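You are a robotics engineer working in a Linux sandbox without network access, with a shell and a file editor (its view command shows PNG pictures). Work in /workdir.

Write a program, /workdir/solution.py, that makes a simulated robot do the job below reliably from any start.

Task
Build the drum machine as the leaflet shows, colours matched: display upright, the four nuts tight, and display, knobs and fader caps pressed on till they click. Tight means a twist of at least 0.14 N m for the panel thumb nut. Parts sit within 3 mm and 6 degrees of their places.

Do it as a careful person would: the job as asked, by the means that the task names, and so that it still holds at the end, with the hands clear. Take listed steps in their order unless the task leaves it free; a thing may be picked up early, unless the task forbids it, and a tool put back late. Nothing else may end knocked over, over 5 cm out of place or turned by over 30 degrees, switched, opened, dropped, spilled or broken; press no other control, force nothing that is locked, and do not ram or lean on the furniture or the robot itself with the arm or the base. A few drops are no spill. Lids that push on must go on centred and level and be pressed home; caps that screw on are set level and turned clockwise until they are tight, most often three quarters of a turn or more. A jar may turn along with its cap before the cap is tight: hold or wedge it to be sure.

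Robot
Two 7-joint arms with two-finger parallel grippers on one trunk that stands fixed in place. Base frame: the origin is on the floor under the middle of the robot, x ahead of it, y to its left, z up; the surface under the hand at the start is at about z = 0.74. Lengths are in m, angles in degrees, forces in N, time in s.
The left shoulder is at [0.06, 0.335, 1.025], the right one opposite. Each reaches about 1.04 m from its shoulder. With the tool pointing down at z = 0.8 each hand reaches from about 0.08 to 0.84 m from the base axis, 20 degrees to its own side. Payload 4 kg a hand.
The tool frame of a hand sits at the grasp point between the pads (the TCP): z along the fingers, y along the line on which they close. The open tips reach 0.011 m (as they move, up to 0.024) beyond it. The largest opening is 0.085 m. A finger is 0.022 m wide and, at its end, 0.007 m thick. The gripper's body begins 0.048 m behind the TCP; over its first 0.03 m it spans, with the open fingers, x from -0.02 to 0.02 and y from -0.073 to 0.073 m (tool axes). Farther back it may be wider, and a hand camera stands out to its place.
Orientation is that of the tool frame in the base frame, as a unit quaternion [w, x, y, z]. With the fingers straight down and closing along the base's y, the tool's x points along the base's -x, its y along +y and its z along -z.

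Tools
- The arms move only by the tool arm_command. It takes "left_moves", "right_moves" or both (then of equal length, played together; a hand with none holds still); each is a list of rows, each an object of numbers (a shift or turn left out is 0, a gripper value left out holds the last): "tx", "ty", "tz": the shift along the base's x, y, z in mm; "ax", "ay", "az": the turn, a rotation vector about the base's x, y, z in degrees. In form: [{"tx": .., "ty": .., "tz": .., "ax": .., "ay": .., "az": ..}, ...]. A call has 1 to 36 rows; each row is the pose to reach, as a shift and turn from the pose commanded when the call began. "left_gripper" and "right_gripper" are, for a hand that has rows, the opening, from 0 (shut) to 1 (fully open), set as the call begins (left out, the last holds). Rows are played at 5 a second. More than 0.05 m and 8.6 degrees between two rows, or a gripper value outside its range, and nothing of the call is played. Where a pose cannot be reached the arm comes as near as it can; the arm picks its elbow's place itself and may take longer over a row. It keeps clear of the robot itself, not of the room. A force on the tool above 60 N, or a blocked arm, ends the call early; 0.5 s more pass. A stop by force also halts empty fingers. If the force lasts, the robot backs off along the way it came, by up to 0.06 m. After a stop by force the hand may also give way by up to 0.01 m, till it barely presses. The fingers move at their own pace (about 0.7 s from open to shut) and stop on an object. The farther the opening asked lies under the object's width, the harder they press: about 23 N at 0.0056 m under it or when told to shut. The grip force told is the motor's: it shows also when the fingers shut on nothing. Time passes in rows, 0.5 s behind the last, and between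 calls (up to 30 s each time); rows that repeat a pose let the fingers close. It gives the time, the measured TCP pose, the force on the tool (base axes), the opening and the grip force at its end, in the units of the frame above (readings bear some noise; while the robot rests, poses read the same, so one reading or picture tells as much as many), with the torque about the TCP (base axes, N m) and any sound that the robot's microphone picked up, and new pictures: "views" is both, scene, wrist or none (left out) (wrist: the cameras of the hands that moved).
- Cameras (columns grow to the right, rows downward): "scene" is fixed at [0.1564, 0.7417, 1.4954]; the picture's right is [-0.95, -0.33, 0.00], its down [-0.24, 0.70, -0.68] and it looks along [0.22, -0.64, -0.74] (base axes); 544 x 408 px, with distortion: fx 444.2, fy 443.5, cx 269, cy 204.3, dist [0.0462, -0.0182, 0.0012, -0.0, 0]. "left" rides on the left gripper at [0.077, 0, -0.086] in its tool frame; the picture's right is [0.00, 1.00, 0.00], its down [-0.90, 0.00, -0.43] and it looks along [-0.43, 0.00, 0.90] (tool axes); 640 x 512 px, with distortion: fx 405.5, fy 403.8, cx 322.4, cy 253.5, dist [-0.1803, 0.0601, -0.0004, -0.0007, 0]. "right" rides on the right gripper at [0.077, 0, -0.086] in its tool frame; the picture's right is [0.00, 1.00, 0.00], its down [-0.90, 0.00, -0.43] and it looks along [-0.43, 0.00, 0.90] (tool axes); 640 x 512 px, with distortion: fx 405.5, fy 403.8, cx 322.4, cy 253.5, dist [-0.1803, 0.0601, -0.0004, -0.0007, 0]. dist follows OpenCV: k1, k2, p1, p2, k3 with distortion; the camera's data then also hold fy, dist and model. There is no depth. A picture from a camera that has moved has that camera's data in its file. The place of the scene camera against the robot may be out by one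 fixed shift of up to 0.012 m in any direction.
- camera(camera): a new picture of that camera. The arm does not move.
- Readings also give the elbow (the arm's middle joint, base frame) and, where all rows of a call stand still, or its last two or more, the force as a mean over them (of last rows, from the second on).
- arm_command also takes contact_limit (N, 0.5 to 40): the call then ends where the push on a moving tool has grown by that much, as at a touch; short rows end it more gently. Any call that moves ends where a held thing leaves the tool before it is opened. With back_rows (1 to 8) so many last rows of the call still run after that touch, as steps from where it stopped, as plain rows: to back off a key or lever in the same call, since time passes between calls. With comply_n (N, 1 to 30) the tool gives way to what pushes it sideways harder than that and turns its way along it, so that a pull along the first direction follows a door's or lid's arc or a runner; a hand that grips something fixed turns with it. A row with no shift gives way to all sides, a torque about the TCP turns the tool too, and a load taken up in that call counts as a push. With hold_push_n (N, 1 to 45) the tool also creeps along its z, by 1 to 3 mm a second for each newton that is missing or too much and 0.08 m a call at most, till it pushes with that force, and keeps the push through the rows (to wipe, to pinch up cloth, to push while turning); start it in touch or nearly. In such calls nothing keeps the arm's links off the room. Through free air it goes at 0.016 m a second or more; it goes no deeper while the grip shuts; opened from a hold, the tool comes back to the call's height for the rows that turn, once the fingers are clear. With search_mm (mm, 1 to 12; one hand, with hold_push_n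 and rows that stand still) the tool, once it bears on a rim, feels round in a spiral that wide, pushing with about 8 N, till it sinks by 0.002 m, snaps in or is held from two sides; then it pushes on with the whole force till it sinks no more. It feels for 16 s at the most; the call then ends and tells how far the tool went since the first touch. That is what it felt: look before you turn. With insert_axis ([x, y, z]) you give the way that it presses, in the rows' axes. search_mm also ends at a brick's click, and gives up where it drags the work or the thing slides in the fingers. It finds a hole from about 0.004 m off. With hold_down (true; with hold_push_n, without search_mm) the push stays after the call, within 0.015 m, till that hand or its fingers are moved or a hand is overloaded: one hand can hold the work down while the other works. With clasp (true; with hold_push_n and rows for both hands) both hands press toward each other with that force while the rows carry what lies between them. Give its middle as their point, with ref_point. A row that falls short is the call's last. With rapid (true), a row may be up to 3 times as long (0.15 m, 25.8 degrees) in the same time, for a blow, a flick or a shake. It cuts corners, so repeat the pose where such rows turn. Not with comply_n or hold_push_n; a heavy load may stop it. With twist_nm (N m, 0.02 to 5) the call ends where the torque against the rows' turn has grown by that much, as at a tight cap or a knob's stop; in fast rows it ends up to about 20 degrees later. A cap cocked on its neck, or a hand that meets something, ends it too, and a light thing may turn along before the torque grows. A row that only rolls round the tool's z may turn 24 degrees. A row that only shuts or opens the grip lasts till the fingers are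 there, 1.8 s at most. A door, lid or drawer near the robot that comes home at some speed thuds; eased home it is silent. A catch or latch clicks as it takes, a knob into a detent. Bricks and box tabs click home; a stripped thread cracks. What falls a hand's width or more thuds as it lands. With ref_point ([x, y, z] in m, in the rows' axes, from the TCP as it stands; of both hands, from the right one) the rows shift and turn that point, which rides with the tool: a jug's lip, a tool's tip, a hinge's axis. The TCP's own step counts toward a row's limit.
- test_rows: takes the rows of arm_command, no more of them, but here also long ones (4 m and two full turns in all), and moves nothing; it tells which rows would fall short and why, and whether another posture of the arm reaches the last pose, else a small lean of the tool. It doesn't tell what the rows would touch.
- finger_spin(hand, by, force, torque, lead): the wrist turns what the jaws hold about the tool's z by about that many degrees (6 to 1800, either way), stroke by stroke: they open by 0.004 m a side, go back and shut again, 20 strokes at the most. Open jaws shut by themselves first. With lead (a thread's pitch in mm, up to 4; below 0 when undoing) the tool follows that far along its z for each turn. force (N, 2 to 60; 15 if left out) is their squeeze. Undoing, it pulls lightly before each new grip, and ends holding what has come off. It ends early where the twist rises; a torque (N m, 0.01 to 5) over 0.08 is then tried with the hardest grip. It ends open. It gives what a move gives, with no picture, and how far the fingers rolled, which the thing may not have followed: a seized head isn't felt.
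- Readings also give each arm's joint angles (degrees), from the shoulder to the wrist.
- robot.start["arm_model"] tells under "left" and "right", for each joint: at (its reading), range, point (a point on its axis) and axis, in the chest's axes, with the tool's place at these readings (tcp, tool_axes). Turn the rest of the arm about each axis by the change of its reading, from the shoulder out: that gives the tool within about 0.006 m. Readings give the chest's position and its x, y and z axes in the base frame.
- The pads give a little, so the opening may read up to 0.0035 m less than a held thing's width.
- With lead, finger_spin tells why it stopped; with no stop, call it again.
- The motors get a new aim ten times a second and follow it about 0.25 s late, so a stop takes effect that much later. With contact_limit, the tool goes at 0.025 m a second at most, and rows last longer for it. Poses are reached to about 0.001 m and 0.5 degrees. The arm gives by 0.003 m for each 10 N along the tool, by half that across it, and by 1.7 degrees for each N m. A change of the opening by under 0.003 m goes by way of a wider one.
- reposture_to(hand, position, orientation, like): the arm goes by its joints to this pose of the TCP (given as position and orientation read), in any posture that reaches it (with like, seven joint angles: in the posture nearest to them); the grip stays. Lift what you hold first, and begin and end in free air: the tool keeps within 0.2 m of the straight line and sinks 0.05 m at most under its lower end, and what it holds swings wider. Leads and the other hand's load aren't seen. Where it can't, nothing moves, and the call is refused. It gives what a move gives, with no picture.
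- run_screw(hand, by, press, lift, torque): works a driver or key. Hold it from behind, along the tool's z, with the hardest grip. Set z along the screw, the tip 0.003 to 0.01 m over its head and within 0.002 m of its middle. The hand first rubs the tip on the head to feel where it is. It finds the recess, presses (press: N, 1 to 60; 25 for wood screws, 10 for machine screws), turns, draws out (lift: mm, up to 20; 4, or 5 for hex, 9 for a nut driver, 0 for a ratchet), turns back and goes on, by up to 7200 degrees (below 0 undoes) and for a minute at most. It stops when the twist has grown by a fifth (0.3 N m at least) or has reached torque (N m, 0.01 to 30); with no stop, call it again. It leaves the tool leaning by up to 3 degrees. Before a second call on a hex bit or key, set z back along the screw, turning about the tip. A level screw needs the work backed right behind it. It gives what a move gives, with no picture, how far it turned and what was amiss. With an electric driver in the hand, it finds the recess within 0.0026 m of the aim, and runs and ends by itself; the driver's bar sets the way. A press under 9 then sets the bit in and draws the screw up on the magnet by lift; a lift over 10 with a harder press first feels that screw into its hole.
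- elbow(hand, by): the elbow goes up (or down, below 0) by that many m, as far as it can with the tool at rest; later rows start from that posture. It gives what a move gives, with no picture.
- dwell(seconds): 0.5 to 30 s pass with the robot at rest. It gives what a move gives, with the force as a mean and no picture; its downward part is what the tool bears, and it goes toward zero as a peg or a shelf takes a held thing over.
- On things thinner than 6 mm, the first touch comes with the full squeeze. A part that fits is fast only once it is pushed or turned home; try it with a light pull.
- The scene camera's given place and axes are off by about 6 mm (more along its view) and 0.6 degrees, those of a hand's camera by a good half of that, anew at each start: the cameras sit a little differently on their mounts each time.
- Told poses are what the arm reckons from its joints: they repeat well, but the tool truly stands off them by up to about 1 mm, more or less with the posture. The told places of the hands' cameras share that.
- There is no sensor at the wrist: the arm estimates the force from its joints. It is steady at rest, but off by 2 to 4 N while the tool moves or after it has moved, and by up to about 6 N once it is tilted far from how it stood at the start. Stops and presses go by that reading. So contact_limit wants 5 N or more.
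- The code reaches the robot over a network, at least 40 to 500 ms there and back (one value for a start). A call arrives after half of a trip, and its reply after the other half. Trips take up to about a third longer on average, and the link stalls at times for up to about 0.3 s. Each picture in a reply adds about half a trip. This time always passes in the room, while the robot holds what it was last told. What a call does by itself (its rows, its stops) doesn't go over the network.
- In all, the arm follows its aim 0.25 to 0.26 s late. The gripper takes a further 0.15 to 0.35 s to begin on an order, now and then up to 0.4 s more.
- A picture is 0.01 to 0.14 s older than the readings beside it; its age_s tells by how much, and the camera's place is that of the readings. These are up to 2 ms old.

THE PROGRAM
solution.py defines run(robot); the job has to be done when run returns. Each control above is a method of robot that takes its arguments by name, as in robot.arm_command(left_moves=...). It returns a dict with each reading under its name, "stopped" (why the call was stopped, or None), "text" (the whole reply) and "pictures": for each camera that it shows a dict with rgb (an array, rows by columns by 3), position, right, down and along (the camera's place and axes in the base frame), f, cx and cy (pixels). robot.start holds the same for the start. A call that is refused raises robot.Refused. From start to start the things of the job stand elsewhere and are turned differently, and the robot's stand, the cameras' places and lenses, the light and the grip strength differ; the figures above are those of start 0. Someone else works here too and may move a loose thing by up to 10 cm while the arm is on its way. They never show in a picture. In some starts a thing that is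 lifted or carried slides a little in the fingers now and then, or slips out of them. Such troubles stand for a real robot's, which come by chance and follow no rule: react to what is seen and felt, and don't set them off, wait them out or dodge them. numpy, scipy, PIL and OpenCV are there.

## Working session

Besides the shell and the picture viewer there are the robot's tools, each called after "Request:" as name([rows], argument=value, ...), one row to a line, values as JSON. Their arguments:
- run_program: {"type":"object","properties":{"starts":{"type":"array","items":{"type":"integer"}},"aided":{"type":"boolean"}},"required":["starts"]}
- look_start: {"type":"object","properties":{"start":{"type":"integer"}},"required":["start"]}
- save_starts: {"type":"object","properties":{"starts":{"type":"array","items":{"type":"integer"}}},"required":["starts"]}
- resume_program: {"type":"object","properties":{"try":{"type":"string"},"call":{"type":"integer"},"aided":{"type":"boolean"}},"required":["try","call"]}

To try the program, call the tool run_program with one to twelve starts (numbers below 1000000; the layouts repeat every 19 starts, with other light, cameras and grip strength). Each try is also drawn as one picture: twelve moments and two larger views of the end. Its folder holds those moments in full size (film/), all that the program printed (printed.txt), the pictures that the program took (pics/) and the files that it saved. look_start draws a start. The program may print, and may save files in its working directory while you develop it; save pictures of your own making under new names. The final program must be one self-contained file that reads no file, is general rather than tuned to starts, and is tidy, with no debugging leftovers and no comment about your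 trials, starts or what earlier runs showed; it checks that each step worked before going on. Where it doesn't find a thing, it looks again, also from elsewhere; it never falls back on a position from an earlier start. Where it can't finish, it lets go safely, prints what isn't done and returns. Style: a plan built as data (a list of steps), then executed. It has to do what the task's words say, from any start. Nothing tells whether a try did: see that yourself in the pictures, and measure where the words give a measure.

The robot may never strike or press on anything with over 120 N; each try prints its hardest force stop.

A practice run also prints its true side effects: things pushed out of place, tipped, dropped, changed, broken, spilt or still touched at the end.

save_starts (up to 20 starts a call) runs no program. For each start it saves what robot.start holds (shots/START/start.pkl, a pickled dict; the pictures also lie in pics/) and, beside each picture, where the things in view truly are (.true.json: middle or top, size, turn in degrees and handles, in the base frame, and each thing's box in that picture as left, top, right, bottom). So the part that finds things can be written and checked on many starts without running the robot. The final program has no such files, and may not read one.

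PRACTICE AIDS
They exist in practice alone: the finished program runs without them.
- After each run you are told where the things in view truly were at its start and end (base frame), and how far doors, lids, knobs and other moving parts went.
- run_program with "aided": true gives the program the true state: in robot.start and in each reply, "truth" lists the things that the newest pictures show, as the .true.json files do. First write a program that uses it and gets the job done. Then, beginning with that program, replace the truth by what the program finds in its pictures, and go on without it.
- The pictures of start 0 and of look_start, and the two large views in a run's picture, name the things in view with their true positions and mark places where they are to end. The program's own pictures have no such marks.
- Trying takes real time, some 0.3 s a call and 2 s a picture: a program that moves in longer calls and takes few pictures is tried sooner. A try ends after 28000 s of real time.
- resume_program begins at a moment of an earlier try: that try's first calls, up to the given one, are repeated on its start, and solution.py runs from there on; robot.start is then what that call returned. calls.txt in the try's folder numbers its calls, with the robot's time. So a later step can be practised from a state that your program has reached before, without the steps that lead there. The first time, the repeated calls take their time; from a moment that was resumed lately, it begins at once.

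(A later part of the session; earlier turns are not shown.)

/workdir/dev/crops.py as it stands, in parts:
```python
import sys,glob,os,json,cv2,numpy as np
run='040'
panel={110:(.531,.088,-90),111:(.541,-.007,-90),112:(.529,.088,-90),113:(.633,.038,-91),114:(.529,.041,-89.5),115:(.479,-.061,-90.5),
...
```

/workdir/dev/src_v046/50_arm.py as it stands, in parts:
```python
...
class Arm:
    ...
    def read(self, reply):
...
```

View /workdir/view/a.png

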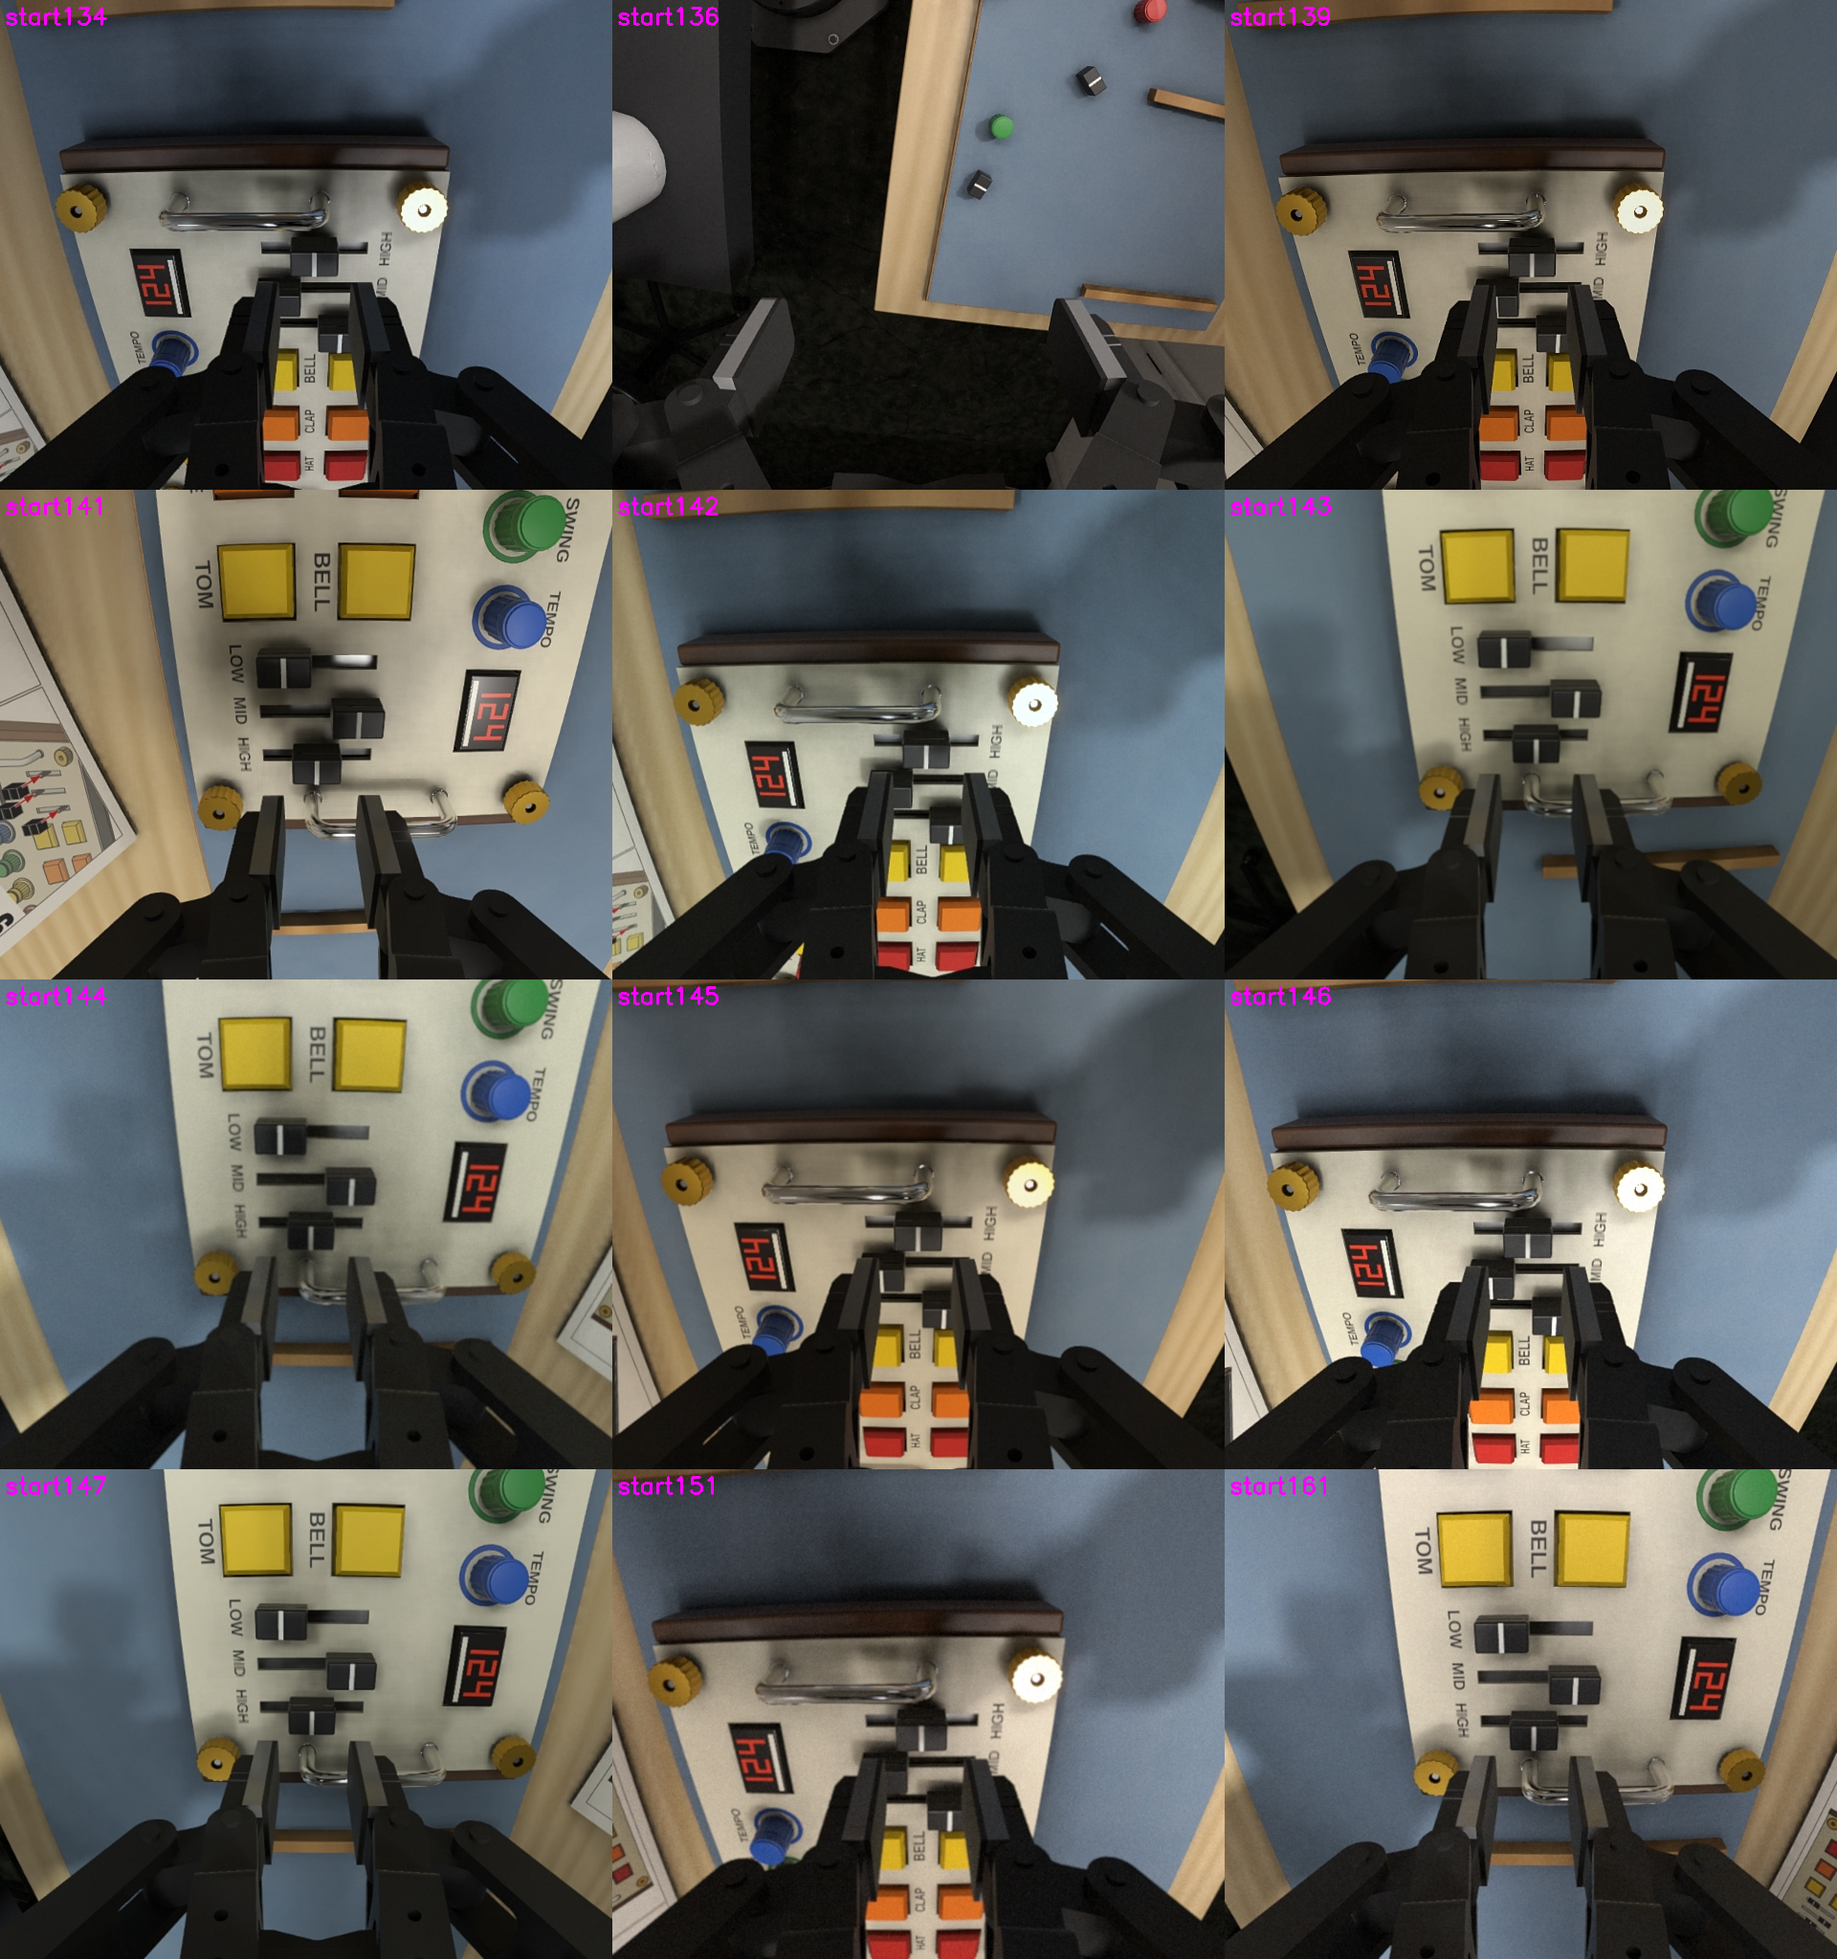

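```bash
cd /workdir; python3 - <<'E'
import glob,cv2,numpy as np
ims=[]
for n in (250,251,253,260,261,262):
    f=glob.glob(f'runs/046_start136/pics/{n:03d}_*.png')[0]
    im=cv2.imread(f); cv2.putText(im,f.split('/')[-1][:-4],(5,25),0,.8,(255,0,255),2); ims.append(im)
cv2.imwrite('view/b.png',cv2.resize(np.vstack([np.hstack(ims[i:i+3]) for i in (0,3)]),None,fx=.75,fy=.75))
E
sed -n 225,262p runs/046_start136/calls.txt; grep -n "class Fitter\|class Builder\|def " solution.py | sed -n '/square_grips/,$p'
```

```text
225 770.5 s arm_command
226 772.8 s arm_command
227 781.1 s arm_command
228 782.6 s arm_command
229 784.3 s arm_command
230 787.3 s arm_command
231 790.1 s arm_command
232 791.7 s arm_command
233 792.9 s arm_command
234 798.1 s arm_command
235 799.6 s arm_command
236 805.0 s arm_command
237 807.0 s arm_command
238 811.2 s arm_command
239 812.5 s arm_command
240 816.5 s arm_command
241 818.6 s arm_command
242 822.9 s arm_command
243 824.4 s arm_command
244 828.5 s arm_command
245 829.8 s arm_command
246 834.0 s arm_command
247 835.5 s arm_command
248 839.6 s arm_command
249 840.9 s arm_command
250 844.9 s arm_command
251 846.2 s arm_command
252 850.3 s arm_command
253 851.6 s arm_command
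254 855.6 s arm_command
255 856.9 s arm_command
256 861.0 s arm_command
257 862.3 s arm_command
258 866.5 s arm_command
259 867.9 s arm_command
260 872.9 s arm_command
261 875.0 s arm_command
262 879.1 s arm_command
1697:def square_grips(kind):
1708:def slanted_holds(kind, upward):
1723:def rough_holds(kind, pose):
1733:def slanted_grips(kind, rot, width, lying):
1754:def lean_of(tool):
1765:    def __init__(self, rig, thing, reserved=None, bold=False):
1771:    def room(self, tool, grip):
1779:    def judge(self, arm, tool, grip, back, key):
1796:    def visit(self, arm, tool, grip, back):
1803:    def direct(self, pose, seat):
1816:    def spots(self):
1832:    def takes(self, pose, hold):
1844:    def detours(self, pose, holds):
1846:        def hardship(hold):
1866:    def landed(self, move):
1870:    def righting(self, pose, seat):
1875:    def tipping(self, pose, seat):
1883:    def removal(self):
1889:    def refuge(self, move):
1898:    def can_seat(self, seat):
1902:    def next_move(self, seat):
1919:    def __init__(self, rig):
1923:    def doubt(self, thing):
1930:    def confirm(self, thing, view, held=()):
1948:    def sight(self, move):
1954:    def grasp(self, move):
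1965:    def pick_up(self, move):
1976:    def let_go(self, opening):
1984:    def lay_down(self, pose, opening):
1993:    def shift_aside(self, move):
1997:    def empty(self):
2020:    def clear(self, zone, near, but=None):
2033:    def grip_seen(self, view):
2051:    def move_at(self, thing):
2059:    def press(self, thing, arm, force):
2084:    def pose(self, bench):
2089:class Builder:
2092:    def __init__(self, robot):
2096:    def survey(self):
2099:    def tune_camera(self, hand):
2102:    def take_stock(self):
2105:    def draw_case_near(self):
2112:        def farthest(pose):
2135:    def tell_front(self):
2139:    def aim_at(self, seat, move, spin):
2149:    def lower(self, seat, move, spin):
2159:    def insert(self, seat, move):
2177:    def is_on(self, seat, pose):
2183:    def looks_seated(self, seat, thing, view):
2191:    def accept(self, seat, thing):
2196:    def reject(self, seat, reason):
2203:    def advance(self, seat):
2230:    def fit(self, seat):
2238:    def bed_down(self, seat):
2253:    def click_home(self, seat):
2266:    def tighten(self, seat):
2286:    def withdraw(self):
2303:    def __init__(self, title, *actions):
2307:def mounting(title, seat, before=None, after=None):
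2312:def make_plan():
2330:def perform(builder, step):
2345:def run(robot):
```

View /workdir/view/b.png

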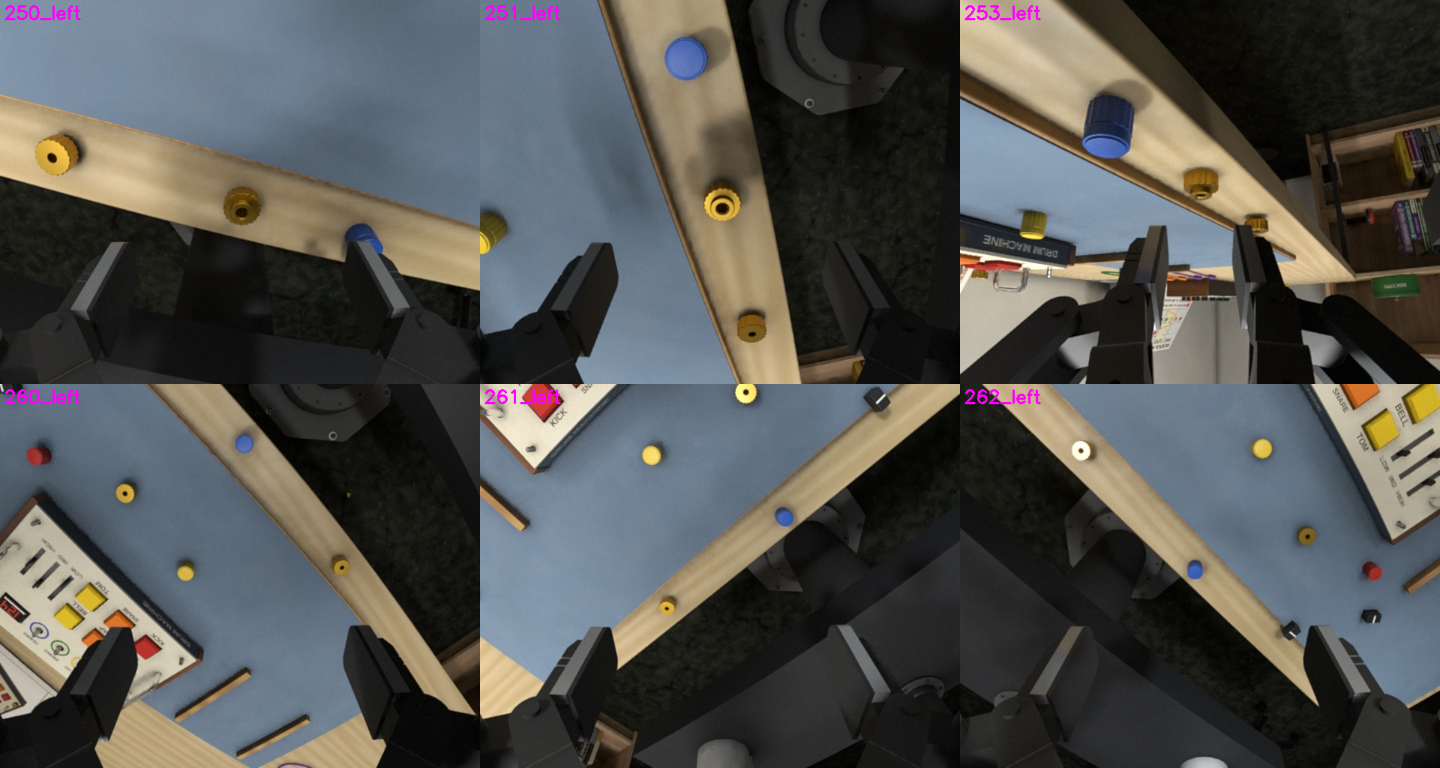

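```bash
cd /workdir; sed -n 1760,2349p solution.py
```

```text
    It makes no stop at points for which `reserved` is true. A bold one leaves no room to spare round the fingers,
    takes no heed of patches at which nothing was found, and tries again what has failed.
    """

    def __init__(self, rig, thing, reserved=None, bold=False):
        self.rig, self.thing, self.kind = rig, thing, thing.kind
        self.reserved, self.bold, self.least = reserved, bold, 0.0 if bold else LEAST_ROOM
        decoys = [part for part in rig.bench.parts if bold and rig.is_decoy(part)]
        self.relief, self.rooms, self.visits = Relief(rig.bench, thing, bold, decoys), {}, {}

    def room(self, tool, grip):
        """How much the jaws can stand wider than the thing on the way to this pose, or None."""
        if self.relief.clearance(tool, grip.width) > self.least:
            for spare in (SPARE + 0.006, SPARE, TIGHT_SPARE):
                if all(self.relief.clearance(tool @ shift(z=-back), grip.span + spare) > self.least for back in (0, 0.012, 0.028)):
                    return spare
        return None

    def judge(self, arm, tool, grip, back, key):
        poses = tool, tool @ shift(z=-back), shift(z=HOVER) @ tool
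        if lean_of(tool) > STEEPEST or not all(map(arm.reaches, poses)):
            return None
        failures = sum(np.less(gap(tool, other), (0.008, 25)).all() for other in self.rig.shunned)
        if failures > 1 and not self.bold:
            return None
        if key not in self.rooms:
            self.rooms[key] = self.room(tool, grip)
        spare = self.rooms[key]
        postures = [arm.posture(pose, 3) for pose in poses] if spare else [None]
        if any(joints is None for joints in postures):
            return None
        cost = 0.5 * (spare <= SPARE) + (spare < SPARE) + 2 * (not all(map(arm.is_plain, postures))) + 0.4 * (arm in self.rig.parked)
        cost += 25 * max(0.0, abs(arm.stretch(tool) - 0.49) - 0.19)
        return Visit(cost + 3 * failures, grip.span + min(spare, SPARE), postures[0][6])

    def visit(self, arm, tool, grip, back):
        """What it takes to bring the hand to this pose from that far back, or None if that can't be done."""
        key = (np.round(tool, 4) + 0.0).tobytes(), grip.width, grip.span
        if (arm, key) not in self.visits:
            self.visits[arm, key] = self.judge(arm, tool, grip, back, key)
        return self.visits[arm, key]

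    def direct(self, pose, seat):
        """The easiest move from this pose right into the seat, or None."""
        goals = [seat @ frame(turn(Z, spin)) for spin in self.kind.turns or range(0, 360, 30)]
        moves = []
        for arm, grip in itertools.product(self.rig.arms, square_grips(self.kind)):
            take = self.visit(arm, pose @ grip.pose, grip, STANDOFF)
            for goal in goals if take else ():
                give = self.visit(arm, goal @ shift(z=self.kind.rest) @ grip.pose, grip, HOVER)
                if give:
                    moves.append(Move(self.thing, arm, grip, take, give, goal, True))
        return min(moves, key=lambda move: move.cost, default=None)

    @cached_property
    def spots(self):
        """Free places on the mat; the roomy ones near the part and near the robot's middle come first."""
        bench = self.rig.bench
        points = lattice(*AREA, 0.004) + Z * bench.mat.pose[2, 3]
        bare = np.abs(self.relief.under(points, self.relief.close) - points[..., 2]) < 0.0005
        if self.reserved:
            bare &= ~self.reserved(points)
        room = 0.004 * cv2.distanceTransform(bare.astype(np.uint8), cv2.DIST_L2, 5)
        wanted = (self.thing.place + 2 * np.array([0.40, 0.0, points[0, 0, 2]])) / 3
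        merit = np.where(room > 0.024, 12 * np.minimum(room, 0.045) - np.linalg.norm(points - wanted, axis=-1), -np.inf)
        found = []
        while len(found) < 6 and merit.max() > -np.inf:
            found.append(points.reshape(-1, 3)[merit.argmax()])
            merit[np.linalg.norm(points - found[-1], axis=-1) < 0.07] = -np.inf
        return found

    def takes(self, pose, hold):
        """The deepest grip of this hold for which there is room, the part's pose as it is let go, and the hands that can."""
        for grip, laid in slanted_grips(self.kind, *hold):
            tool = pose @ grip.pose
            if not any(arm.reaches(tool) for arm in self.rig.arms):
                break
            visits = [(arm, self.visit(arm, tool, grip, STANDOFF)) for arm in self.rig.arms]
            found = [(arm, grip, visit, laid) for arm, visit in visits if visit]
            if found:
                return found
        return []

    def detours(self, pose, holds):
        """Hold by hold, the gentlest first, and spot by spot: the moves that lay the part there, the easiest first."""
        def hardship(hold):
            rot, _, lying = hold
            taken = pose[:3, :3] @ rot
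            if lean_of(taken) > STEEPEST or abs(taken[2, 1]) > 0.5:
                return np.inf
            spoilt = sum(gap(frame(taken, pose[:3, 3]), other)[1] < 25 for other in failed)
            return round(max(lean_of(taken), lean_of(lying @ rot)) / 30 + 4 * abs(taken[2, 1]) + 0.5 * abs(rot[2, 1]) + spoilt, 2)

        failed = [other for other in self.rig.shunned if gap(other, pose)[0] < 0.04]
        rated = [(hardship(hold), hold) for hold in holds]
        for _, hold in sorted((pair for pair in rated if pair[0] < np.inf), key=lambda pair: pair[0]):
            takes = self.takes(pose, hold)
            for spot in self.spots if takes else ():
                moves = []
                for (arm, grip, take, laid), yaw in itertools.product(takes, range(0, 360, 30)):
                    goal = frame(turn(Z, yaw), spot) @ laid
                    moves.append(Move(self.thing, arm, grip, take, self.visit(arm, goal @ grip.pose, grip, STANDOFF), goal, False))
                if any(move.give for move in moves):
                    yield sorted((move for move in moves if move.give), key=lambda move: move.cost)

    def landed(self, move):
        """The part's pose once it has been let go over the mat."""
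        return shift(z=self.rig.bench.mat.pose[2, 3] - carry(move.goal, self.kind.shape.corners)[:, 2].min()) @ move.goal

    def righting(self, pose, seat):
        """A move that stands the part upright, at a spot from which it can go right into the seat; or None."""
        choices = itertools.islice(self.detours(pose, slanted_holds(self.kind, 1)), 12)
        return next((moves[0] for moves in choices if self.direct(self.landed(moves[0]), seat)), None)

    def tipping(self, pose, seat):
        """A move that lays the part on its side, turned so that it is easy to stand upright from there; or None."""
        for moves in itertools.islice(self.detours(pose, slanted_holds(self.kind, 0)), 8):
            pairs = [(move, self.righting(self.landed(move), seat)) for move in moves]
            if any(second for _, second in pairs):
                return min((pair for pair in pairs if pair[1]), key=lambda pair: pair[0].cost + 2 * pair[1].cost)[0]
        return None

    def removal(self):
        """A move that takes the part to a free spot, as nearly as it lies as may be; or None."""
        pose = self.thing.pose
        ways = [slanted_holds(self.kind, upward) for upward in sorted((1, 0, -1), key=lambda upward: abs(upward - pose[2, 2]))]
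        return next((moves[0] for holds in [*ways, rough_holds(self.kind, pose)] for moves in self.detours(pose, holds)), None)

    def refuge(self, move):
        """Where to set down the thing that is in the hand: on a free spot, or else where it came from."""
        goals, laid = [], np.eye(4)
        if not move.seating:
            goals, laid = [move.goal], shift(*-carry(move.goal, self.kind.middle)[:2], -self.rig.bench.mat.pose[2, 3]) @ move.goal
        if self.kind in SMALL_KINDS:
            goals += [frame(turn(Z, yaw), spot) @ laid for spot in self.spots for yaw in range(0, 360, 30)]
        return next((goal for goal in goals if self.visit(move.arm, goal @ move.grip.pose, move.grip, STANDOFF)), self.thing.pose)

    def can_seat(self, seat):
        """Whether there is room at the seat for a hand with the thing."""
        return self.direct(seat @ shift(z=self.kind.rest), seat) is not None

    def next_move(self, seat):
        """The first move of the way to the seat with the fewest stops, or None."""
        pose = self.thing.pose
        move = self.direct(pose, seat)
        if move is None and self.kind in SMALL_KINDS and self.can_seat(seat):
            return self.righting(pose, seat) or self.tipping(pose, seat) or self.removal()
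        return move


# ---------------------------------------------------------------- handling one thing

JAMMED = 0.0017     # a hand that stops this far from where it was sent has met something


class Hands:
    """Takes things up and lays them down, and knows what is in the jaws."""

    def __init__(self, rig):
        self.rig, self.bench = rig, rig.bench
        self.held = None

    def doubt(self, thing):
        """Gives up what is known of how this thing lies, so that it is looked at again."""
        if thing.kind not in SMALL_KINDS:
            self.rig.measure(thing, self.rig.arms_for(thing.place))
        elif not thing.fitted:
            thing.blur()

    def confirm(self, thing, view, held=()):
        """Brings a thing's pose up to date with a close picture; it is a setback if that shows it elsewhere."""
        if thing in self.bench.assembly:
            thing = self.bench.deck
        kind = thing.kind
        if kind in SMALL_KINDS:
            pose, score = track([view], kind.shape, thing.pose, CLOSE_FIT, FLAT, self.bench.near(thing), shift(*thing.place))
            if kind.turns is None and tilt(pose) < 7:
                pose = frame(thing.pose[:3, :3], pose[:3, 3])
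            found = score > 0.3 and alike(kind, pose, thing.pose, 0.004, 12)
            thing.pose = pose if found else thing.pose
        else:
            found = self.bench.follow(thing, [view], 0.005 if thing is self.bench.deck else 0.012, held)
        if not found:
            self.empty()
            self.doubt(thing)
            raise Setback(f"the {kind.name} is not where it was")

    def sight(self, move):
        """Takes the open hand before the thing and looks just where it is; gives the tool's pose for the grip."""
        thing = move.thing
        self.confirm(thing, self.rig.look_from(move.arm, thing.pose @ move.grip.pose @ shift(z=-STANDOFF), move.take.opening))
        return thing.pose @ move.grip.pose

    def grasp(self, move):
        """Shuts the jaws on the thing; gives the tool's pose."""
        arm, tool = move.arm, self.sight(move)
        arm.feel(tool @ shift(z=0.005 - STANDOFF), tool)
        self.held = move
        if gap(arm.pose, tool)[0] < JAMMED * (1 if move.seating else 2.2) and not arm.go(width=0) and move.holds_at(arm.width):
            return tool
        self.rig.shunned.append(tool)
        self.empty()
        raise Setback("the grip did not take")

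    def pick_up(self, move):
        """Grips the thing and lifts it a little; lets it down again if it holds fast."""
        self.grasp(move)
        arm, start, move.lifted = move.arm, move.arm.aim, True
        stop = arm.go(shift(z=0.015) @ start, stride=0.008)
        if stop or (arm.force[2] < -6 and arm.pose[2, 3] - start[2, 3] < 0.0125):
            arm.feel(start)
            move.lifted = False
            self.empty()
            raise Setback("what the hand took holds fast")

    def let_go(self, opening):
        """Opens the jaws, draws the hand back, and gives its picture."""
        arm, self.held = self.held.arm, None
        arm.go(width=max(opening, arm.width))
        away = arm.aim @ shift(z=-STANDOFF)
        arm.go(blend(arm.aim, away, 0.15), blend(arm.aim, away, 0.4), away, away, away, look=True)
        return arm.view()

    def lay_down(self, pose, opening):
        move = self.held
        tool = pose @ move.grip.pose
        self.rig.travel(move.arm, shift(z=HOVER) @ tool)
        move.arm.feel(tool, stride=0.004)
        move.thing.pose = pose
        self.let_go(opening)
        self.doubt(move.thing)

    def shift_aside(self, move):
        self.pick_up(move)
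        self.lay_down(move.goal, move.give.opening)

    def empty(self):
        """Lets go of what is held, or sets it down; looks for it if it has slipped out."""
        move = self.held
        if move is None:
            return
        arm, thing = move.arm, move.thing
        if not move.lifted:
            self.let_go(move.take.opening)
            return self.doubt(thing)
        arm.go(width=0)
        if arm.width > 0.004:
            return self.lay_down(Planner(self.rig, thing).refuge(move), move.take.opening)
        self.held, fallen = None, arm.pose @ inverse(move.grip.pose)
        arm.go(shift(z=0.06) @ arm.aim)
        if thing.kind in SMALL_KINDS:
            self.bench.parts.remove(thing)
            self.rig.search_near(fallen[:3, 3])
            if move.seating and np.linalg.norm((fallen - move.goal)[:2, 3]) < 0.03:
                self.rig.suspect(carry(move.goal, thing.kind.middle), thing)
        else:
            self.rig.survey()
            self.doubt(thing)

    def clear(self, zone, near, but=None):
        """Looks closely at one patch for which `zone` is true, or else takes one loose part out of it; tells whether it did."""
        parts = [part for part in self.bench.parts if not (part.fitted or part is but or self.rig.is_decoy(part)) and zone(part.place)]
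        for part in sorted(parts, key=lambda part: (part.kind is not None, np.linalg.norm(part.place - near))):
            if part.kind is None:
                self.rig.study(part, self.rig.arms_for(part.place))
                return True
            move = Planner(self.rig, part, zone).removal()
            if move:
                self.shift_aside(move)
                return True
        return False

    def grip_seen(self, view):
        """The tool's pose in the frame of what it holds, as the picture shows it."""
        kind, meant = self.held.thing.kind, view.tool @ inverse(self.held.grip.pose)
        if kind in SMALL_KINDS:
            starts = [shift(z=-slide) @ meant for slide in (0, 0.003, 0.006)]
            fits = [track([view], kind.shape, start, CLOSE_FIT, BETWEEN_JAWS, pivot=frame(view.tool[:3, :3], start[:3, 3]))
                    for start in starts]
            seen, score = max(fits, key=lambda fit: fit[1])
            way, down, across = view.aside(kind, seen, meant), view.aside(kind, shift(z=-MM) @ meant, meant), view.tool[:3, 1]
            slide = MM * (way @ down) / (down @ down)
            pose = shift(*(across * (way @ across) - Z * slide if slide > 0.002 else way)) @ meant
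        else:
            pose, score = track([view], kind.shape, meant, WIDE_FIT)
            seen = pose
        if score < 0.3 or gap(pose, meant)[0] > (0.006 if kind in SMALL_KINDS else 0.012) or gap(seen, meant)[1] > 7:
            raise Setback(f"the {kind.name} has slid in the fingers")
        return inverse(pose) @ view.tool

    def move_at(self, thing):
        """A hand and a grip for working on a thing that is in its place."""
        for bold in (False, True):
            move = Planner(self.rig, thing, bold=bold).direct(thing.pose, thing.pose)
            if move:
                return move
        raise Setback(f"the {thing.kind.name} is out of reach")

    def press(self, thing, arm, force):
        """Presses on the thing from above with the shut fingers; gives how far over its known top they stay."""
        tips = level(thing.pose) @ shift(*np.array(thing.kind.thumb) * MM + Z * tip_reach(0))
        poses = [tips @ frame(turn(Z, spin) @ DOWN) for spin in (90, 270)]
        tool = max(poses, key=lambda pose: arm.posture(pose) is not None)
        self.rig.look_from(arm, shift(z=0.025) @ tool, 0)
        arm.feel(shift(z=thing.kind.rest * (thing.kind in SMALL_KINDS)) @ tool, stride=0.003)
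        arm.push(force)
        height = arm.pose[2, 3] - tool[2, 3]
        arm.move(shift(z=STANDOFF) @ arm.aim)
        return height


# ---------------------------------------------------------------- building

@dataclass(eq=False)
class Seat:
    """Where a part of this kind and colour belongs: at x, y, z (mm) on the case, the board or the panel."""
    kind: Kind
    colour: int
    base: Kind
    at: tuple
    part: Thing = None
    jammed: bool = False    # what sits there has to come off and go on anew

    def pose(self, bench):
        base = bench.large[self.base].pose
        return (base @ bench.front if self.base is CASE else base) @ shift(*np.array(self.at) * MM)


class Builder:
    """The steps of the job. Each raises a Setback unless it has seen, felt or heard that it worked."""

    def __init__(self, robot):
        self.rig = Rig(robot)
        self.bench, self.hands = self.rig.bench, Hands(self.rig)

    def survey(self):
        self.rig.survey()

    def tune_camera(self, hand):
        self.rig.tune_camera(hand)

    def take_stock(self):
        self.rig.take_stock()

    def draw_case_near(self):
        """Pulls the case towards the robot, if that is needed for the hands to reach all over it."""
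        case, arms = self.bench.large[CASE], self.rig.arms
        spots = np.array([*POSTS.values(), *SHAFTS.values(), HEADER])
        spots, middles = (at_height(np.r_[points, -points], PANEL_IN_CASE + 63) for points in (spots, np.array([PANEL.tips[:2]])))
        carriers = [min(arms, key=lambda arm: arm.stretch(downward(self.bench.large[kind].place))) for kind in RAILS]

        def farthest(pose):
            return max([min(arm.stretch(downward(spot)) for arm in arms) for spot in carry(pose, spots)] +
                       [arm.stretch(downward(spot, 0, MOST_LEAN)) for arm in carriers for spot in carry(pose, middles)])

        if farthest(case.pose) < 0.719 or case.spans(self.bench.large[BOARD].place, 0.1):
            return
        way = next((way for way in np.arange(0.005, 0.12, 0.001) if farthest(case.pose @ shift(y=-way)) < 0.7165), 0.12)
        goal = case.pose @ shift(y=-way)
        lane = partial(Thing(CASE, goal @ shift(y=-0.012)).spans, margin=0.028)
        for _ in range(20):
            if not self.hands.clear(lane, case.place):
                break
        move = Planner(self.rig, case).direct(case.pose, goal)
        if move is None:
            raise Setback("the case cannot be gripped")
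        self.hands.grasp(move)
        move.arm.go(goal @ move.grip.pose, stride=0.003)
        case.pose = level(move.arm.pose @ inverse(move.grip.pose))
        self.hands.let_go(0.015)
        self.rig.measure(case, [move.arm])
        if farthest(case.pose) > 0.719:
            raise Setback("the case is still too far away")

    def tell_front(self):
        """Notes which of the case's long walls is the lettered one."""
        self.bench.front = frame(turn(Z, 0 if self.rig.lettering(self.bench.large[CASE].pose) else 180))

    def aim_at(self, seat, move, spin):
        """Hovers over the seat, and looks at it and at the held thing; gives the tool's pose with the thing seated."""
        view = self.rig.look_from(move.arm, shift(z=HOVER) @ seat.pose(self.bench) @ spin @ move.grip.pose)
        grip = self.hands.grip_seen(view)
        if seat.kind in SMALL_KINDS:
            self.hands.confirm(self.bench.deck, view, [Thing(seat.kind, view.tool @ inverse(grip))])
        else:
            grip = self.hands.grip_seen(move.arm.look(shift(z=HOVER - 0.002) @ seat.pose(self.bench) @ grip, stride=0.005))
        return seat.pose(self.bench) @ spin @ grip

    def lower(self, seat, move, spin):
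        """Lowers the held thing onto its seat, pushing and feeling round if need be; tells whether it went down."""
        arm, rest, snaps = move.arm, seat.kind.rest, move.arm.snaps
        resting = shift(z=rest) @ self.aim_at(seat, move, spin)
        arm.feel(shift(z=HOVER - rest - 0.003) @ resting, shift(z=-0.001) @ resting, stride=0.0035)
        for options in ({}, {"search_mm": 3}):
            if arm.pose[2, 3] - resting[2, 3] > JAMMED and arm.snaps == snaps:
                arm.push(10, **options)
        return arm.pose[2, 3] - resting[2, 3] < 2.5 * JAMMED or arm.snaps > snaps

    def insert(self, seat, move):
        """Takes the thing to its seat, presses it if it is one that clicks, and lets go; gives the picture after that."""
        arm, thing, kind = move.arm, move.thing, seat.kind
        spin = inverse(seat.pose(self.bench)) @ move.goal
        if kind not in SMALL_KINDS:
            self.rig.measure(self.bench.large[CASE], [arm])
        self.hands.pick_up(move)
        snaps = arm.snaps
        if not any(self.lower(seat, move, spin) for _ in range(2)):
            if kind in SMALL_KINDS:
                self.rig.suspect(carry(seat.pose(self.bench), kind.middle), thing)
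            raise Setback(f"the {kind.name} does not go into its place")
        for options in ({}, {"search_mm": 2}):
            if kind.push and arm.snaps == snaps:
                arm.push(kind.push, **options)
        thing.pose, thing.home = seat.pose(self.bench) @ spin, kind.push > 0 and arm.snaps > snaps
        return self.hands.let_go(move.grip.width + (TIGHT_SPARE if kind in SMALL_KINDS else SPARE))

    def is_on(self, seat, pose):
        """Whether a thing in this pose is on its seat, or on the way down to it."""
        half = seat.kind.rest / 2
        off = inverse(seat.pose(self.bench)) @ pose
        return alike(seat.kind, off, shift(z=half), 0.0035 + half, 5) and np.linalg.norm(off[:2, 3]) < 0.0022

    def looks_seated(self, seat, thing, view):
        """Whether this one picture leaves no doubt that the small part is on its seat."""
        if not self.bench.follow(self.bench.deck, [view], 0.005, [thing]):
            return False
        meant = shift(z=seat.kind.rest) @ seat.pose(self.bench)
        pose, score = track([view], seat.kind.shape, meant, CLOSE_FIT, LEVEL, self.bench.near(thing))
        return score > 0.35 and np.linalg.norm(view.aside(seat.kind, pose, meant)) < 0.0015 and alike(seat.kind, pose, meant, 0.008, 5)

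    def accept(self, seat, thing):
        thing.fitted, seat.part = True, thing
        if seat.kind in SMALL_KINDS:
            thing.pose = seat.pose(self.bench)

    def reject(self, seat, reason):
        """Marks the part on this seat as one to take off and put on again."""
        thing, seat.part, seat.jammed = seat.part, None, True
        thing.fitted = False
        self.hands.doubt(thing)
        raise Setback(f"the {seat.kind.name} {reason}")

    def advance(self, seat):
        """Does the next thing that brings a part nearer to this seat."""
        kind, deck = seat.kind, self.bench.deck
        thing = self.rig.find(kind, seat.colour, seat.pose(self.bench)[:3, 3]) if kind in SMALL_KINDS else self.bench.large[kind]
        place, jammed, seat.jammed = Thing(kind, seat.pose(self.bench)), seat.jammed, False
        if self.is_on(seat, thing.pose) and not jammed:
            return self.accept(seat, thing)
        if self.hands.clear(lambda points: deck.spans(points) & place.spans(points, 0.04), place.place, thing):
            return
        move = Planner(self.rig, thing).next_move(place.pose)
        if move is None and self.hands.clear(partial(thing.spans, margin=0.05), thing.place, thing):
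            return
        move = move or Planner(self.rig, thing, bold=True).next_move(place.pose)
        if move is None:
            self.hands.doubt(thing)
            raise Setback(f"there is no way to bring the {kind.name} to its place")
        if not move.seating:
            return self.hands.shift_aside(move)
        view = self.insert(seat, move)
        if kind not in SMALL_KINDS:
            self.rig.measure(thing, [move.arm])
        elif thing.home or self.looks_seated(seat, thing, view):
            self.accept(seat, thing)
        else:
            self.hands.doubt(thing)
            self.rig.study(thing, [move.arm])

    def fit(self, seat):
        """Fetches the part for this seat and puts it there."""
        for _ in range(12):
            if seat.part is None:
                self.advance(seat)
        if seat.part is None:
            raise Setback(f"the {seat.kind.name} is not in its place yet")

    def bed_down(self, seat):
        """Sees to it that board or panel lies all the way down on its posts. Its height then tells that of the case."""
        thing, case, arm = seat.part, self.bench.large[CASE], self.rig.arms_for(seat.part.place)[0]
        for force in (8, 15, 22, None):
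            heights = carry(inverse(seat.pose(self.bench)) @ thing.pose, at_height(oblong(*thing.kind.size[:2] / MM), 0))[:, 2]
            if heights.max() < 0.0026:
                thing.pose, case.pose = level(thing.pose), shift(z=heights.mean()) @ case.pose
                return
            if force:
                self.hands.press(thing, arm, force)
                thing.fitted, seat.part = False, None
                self.rig.measure(thing, [arm])
                self.accept(seat, thing)
        self.reject(seat, "does not go down")

    def click_home(self, seat):
        """Presses a part that has not clicked yet till it does, or is felt to be all the way down."""
        thing = seat.part
        for force in (22, 30):
            if not thing.home:
                move = self.hands.move_at(thing)
                self.hands.sight(move)
                snaps = move.arm.snaps
                height = self.hands.press(thing, move.arm, force)
                thing.home = move.arm.snaps > snaps or (force == 30 and height < JAMMED)
        if not thing.home:
            self.reject(seat, "does not click")

    def tighten(self, seat):
        """Runs a nut down in long strokes, and screws it on in short ones till the twist rises; twice, if that comes early."""
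        nut, thread, move = seat.part, 360 * THREAD_TURNS, self.hands.move_at(seat.part)
        arm, opening, stroke, rises = move.arm, move.take.opening, 360, 0
        self.hands.grasp(move)
        arm.move(width=opening)
        while stroke > 180 and nut.turned + 2 * ROLL_END < thread - 90:
            stroke = arm.stroke(opening)
            nut.turned += stroke
        while not nut.home and nut.turned < 2.2 * thread:
            stroke, resists = arm.spin(TIGHT if nut.turned < thread + 720 else BARELY_TIGHT)
            nut.turned += max(stroke, 30)
            rises = rises + 1 if resists else 0
            nut.home = rises > (nut.turned < thread - 100)
        self.hands.let_go(opening)
        if not nut.home:
            if self.hands.press(nut, arm, 8) > JAMMED:
                self.reject(seat, "does not take the thread")
            print("A nut is all the way down, but the fingers slip on it before it is felt to be tight.")

    def withdraw(self):
        """Sets down what is still held, and takes both hands clear."""
        for action in [self.rig.lift_bars, self.hands.empty, self.hands.empty] + [partial(self.rig.park, arm) for arm in self.rig.arms]:
            try:
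                action()
            except Setback as setback:
                print(f"While withdrawing: {setback}")


# ---------------------------------------------------------------- the plan

TRIES = 10


class Step:
    """What is done in one go, and begun anew after a setback. Each action is called with the builder."""

    def __init__(self, title, *actions):
        self.title, self.actions = title, actions


def mounting(title, seat, before=None, after=None):
    actions = [before, partial(Builder.fit, seat=seat), after and partial(after, seat=seat)]
    return Step(f"fit the {title}", *filter(None, actions))


def make_plan():
    """The steps of the leaflet, after those that get to know the bench."""
    plan = [Step("survey the bench", Builder.survey)]
    plan += [Step(f"calibrate the {hand} camera", partial(Builder.tune_camera, hand=hand)) for hand in reversed(HANDS)]
    plan += [Step("spot the small parts", Builder.take_stock),
             Step("make the case ready", Builder.draw_case_near, Builder.tell_front),
             mounting("board", Seat(BOARD, GREEN, CASE, (0, 0, BOARD_IN_CASE)), Builder.draw_case_near, Builder.bed_down)]
    plan += [mounting(f"{row} {COLOUR_NAMES[colour]} pad", Seat(PAD, colour, BOARD, (x, y, 0)))
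             for row, y in PAD_ROWS.items() for colour, x in PAD_COLUMNS.items()]
    plan += [mounting("display", Seat(DISPLAY, BLACK, BOARD, (*HEADER, 0)), after=Builder.click_home),
             mounting("panel", Seat(PANEL, CREAM, CASE, (0, 0, PANEL_IN_CASE)), after=Builder.bed_down)]
    plan += [mounting(f"{name} nut", Seat(NUT, YELLOW, PANEL, (*at, 0)), after=Builder.tighten) for name, at in POSTS.items()]
    plan += [mounting(f"{COLOUR_NAMES[colour]} knob", Seat(KNOB, colour, PANEL, (*at, 0)), after=Builder.click_home)
             for colour, at in SHAFTS.items()]
    plan += [mounting(f"{name} fader cap", Seat(CAP, BLACK, PANEL, (*at, 0)), after=Builder.click_home) for name, at in LEVERS.items()]
    return plan


def perform(builder, step):
    """Tries a step till it has worked; tells whether it has."""
    for count in range(TRIES):
        if count % 3 == 0:
            builder.rig.lift_bars()
        try:
            builder.hands.empty()
            for action in step.actions:
                action(builder)
            return True
        except Setback as setback:
            print(f"{step.title}: {setback}")
    return False


def run(robot):
    builder, plan = Builder(robot), make_plan()
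    left = list(itertools.dropwhile(partial(perform, builder), plan))
    builder.withdraw()
    print("Not done: " + "; ".join(step.title for step in left) if left else "The drum machine is built.")
```

```bash
cd /workdir; python3 - <<'E'
import re
s=open('dev/crops.py').read()
s=s.replace("run='040'","run='046'")
s=re.sub(r"panel=\{.*?\}\n","panel={134:(.478,-.06,-90),139:(.481,-.011,-90),141:(.589,.125,88),142:(.609,.142,-90),143:(.642,-.011,-90),144:(.5,-.015,-88.5),145:(.625,.155,-88),146:(.582,-.008,-90),147:(.529,.091,-89.4),151:(.631,.039,-90),161:(.609,.142,-90)}\n",s,flags=re.S,count=1)
s=s.replace("view/a.png","view/c.png")
open('dev/crops46.py','w').write(s)
E
python3 dev/crops46.py; awk '$2>540 && $2<680' runs/046_start136/calls.txt | head -60
```

```text
161 543.4 s arm_command
162 547.3 s arm_command
163 550.3 s arm_command
164 551.8 s arm_command
165 552.9 s arm_command
166 557.2 s arm_command
167 559.9 s arm_command
168 561.9 s arm_command
169 563.6 s arm_command
170 566.8 s arm_command
171 569.9 s arm_command
172 571.3 s arm_command
173 572.9 s arm_command
174 576.2 s arm_command
175 577.7 s arm_command
176 583.3 s arm_command
177 585.4 s arm_command
178 590.8 s arm_command
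179 592.1 s arm_command
180 598.1 s arm_command
181 600.4 s arm_command
182 605.6 s arm_command
183 607.1 s arm_command
184 613.2 s arm_command
185 615.8 s arm_command
186 621.2 s arm_command
187 622.7 s arm_command
188 628.2 s arm_command
189 629.5 s arm_command
190 634.8 s arm_command
191 636.1 s arm_command
192 641.5 s arm_command
193 643.2 s arm_command
194 648.6 s arm_command
195 649.9 s arm_command
196 655.4 s arm_command
197 657.5 s arm_command
198 663.1 s arm_command
199 671.6 s finger_spin
```

View /workdir/view/c.png

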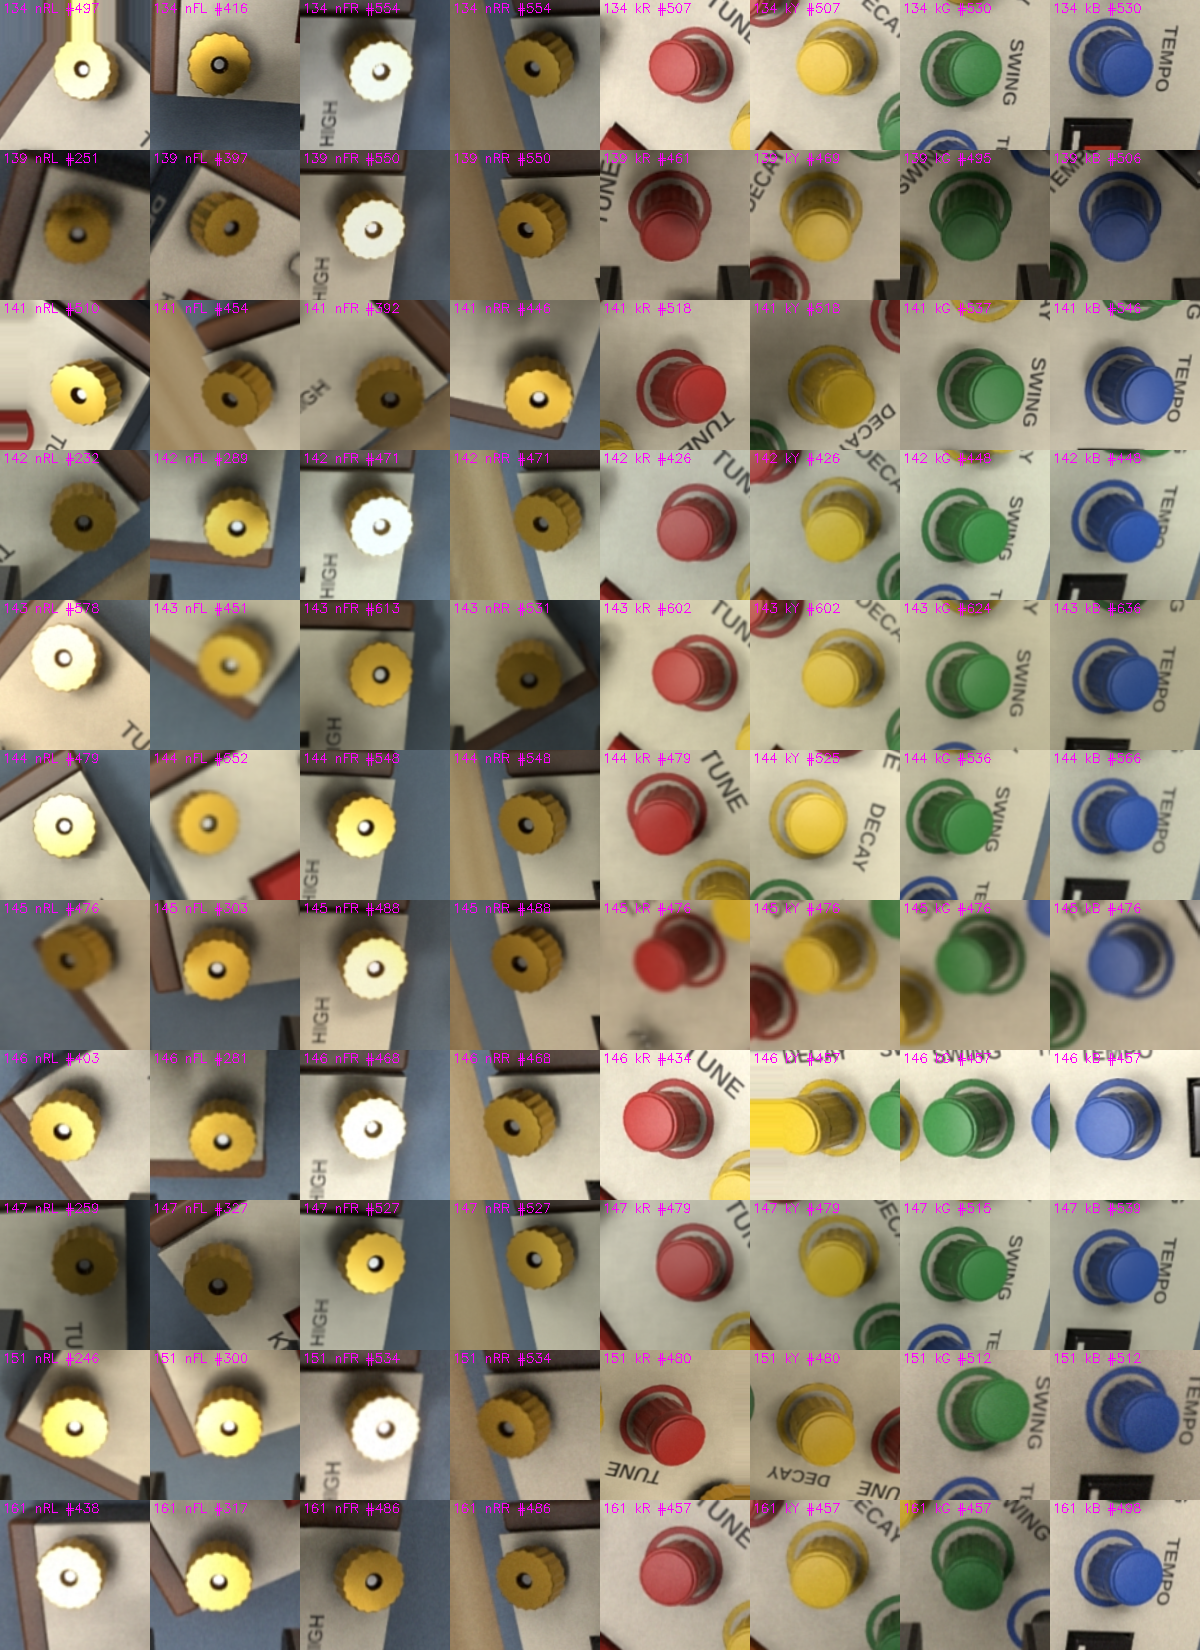

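```bash
cd /workdir; cmp solution.py runs/046_start161/solution.py && cmp solution.py runs/046_start134/solution.py && echo same; grep -n -E "^(TIGHT|.*BARELY_TIGHT.*=)" solution.py | head -3; grep -n -E "^(import|from) " solution.py; grep -c -i -E "start [0-9]|trial|debug|pickle|imwrite" solution.py
```

```text
same
244:STIFF, TIGHT, BARELY_TIGHT = 0.35, 0.2, 0.16    # N m
6:import itertools
7:from dataclasses import dataclass
8:from functools import cache, cached_property, partial
10:import cv2
11:import numpy as np
12:from scipy.spatial.transform import Rotation
0
```

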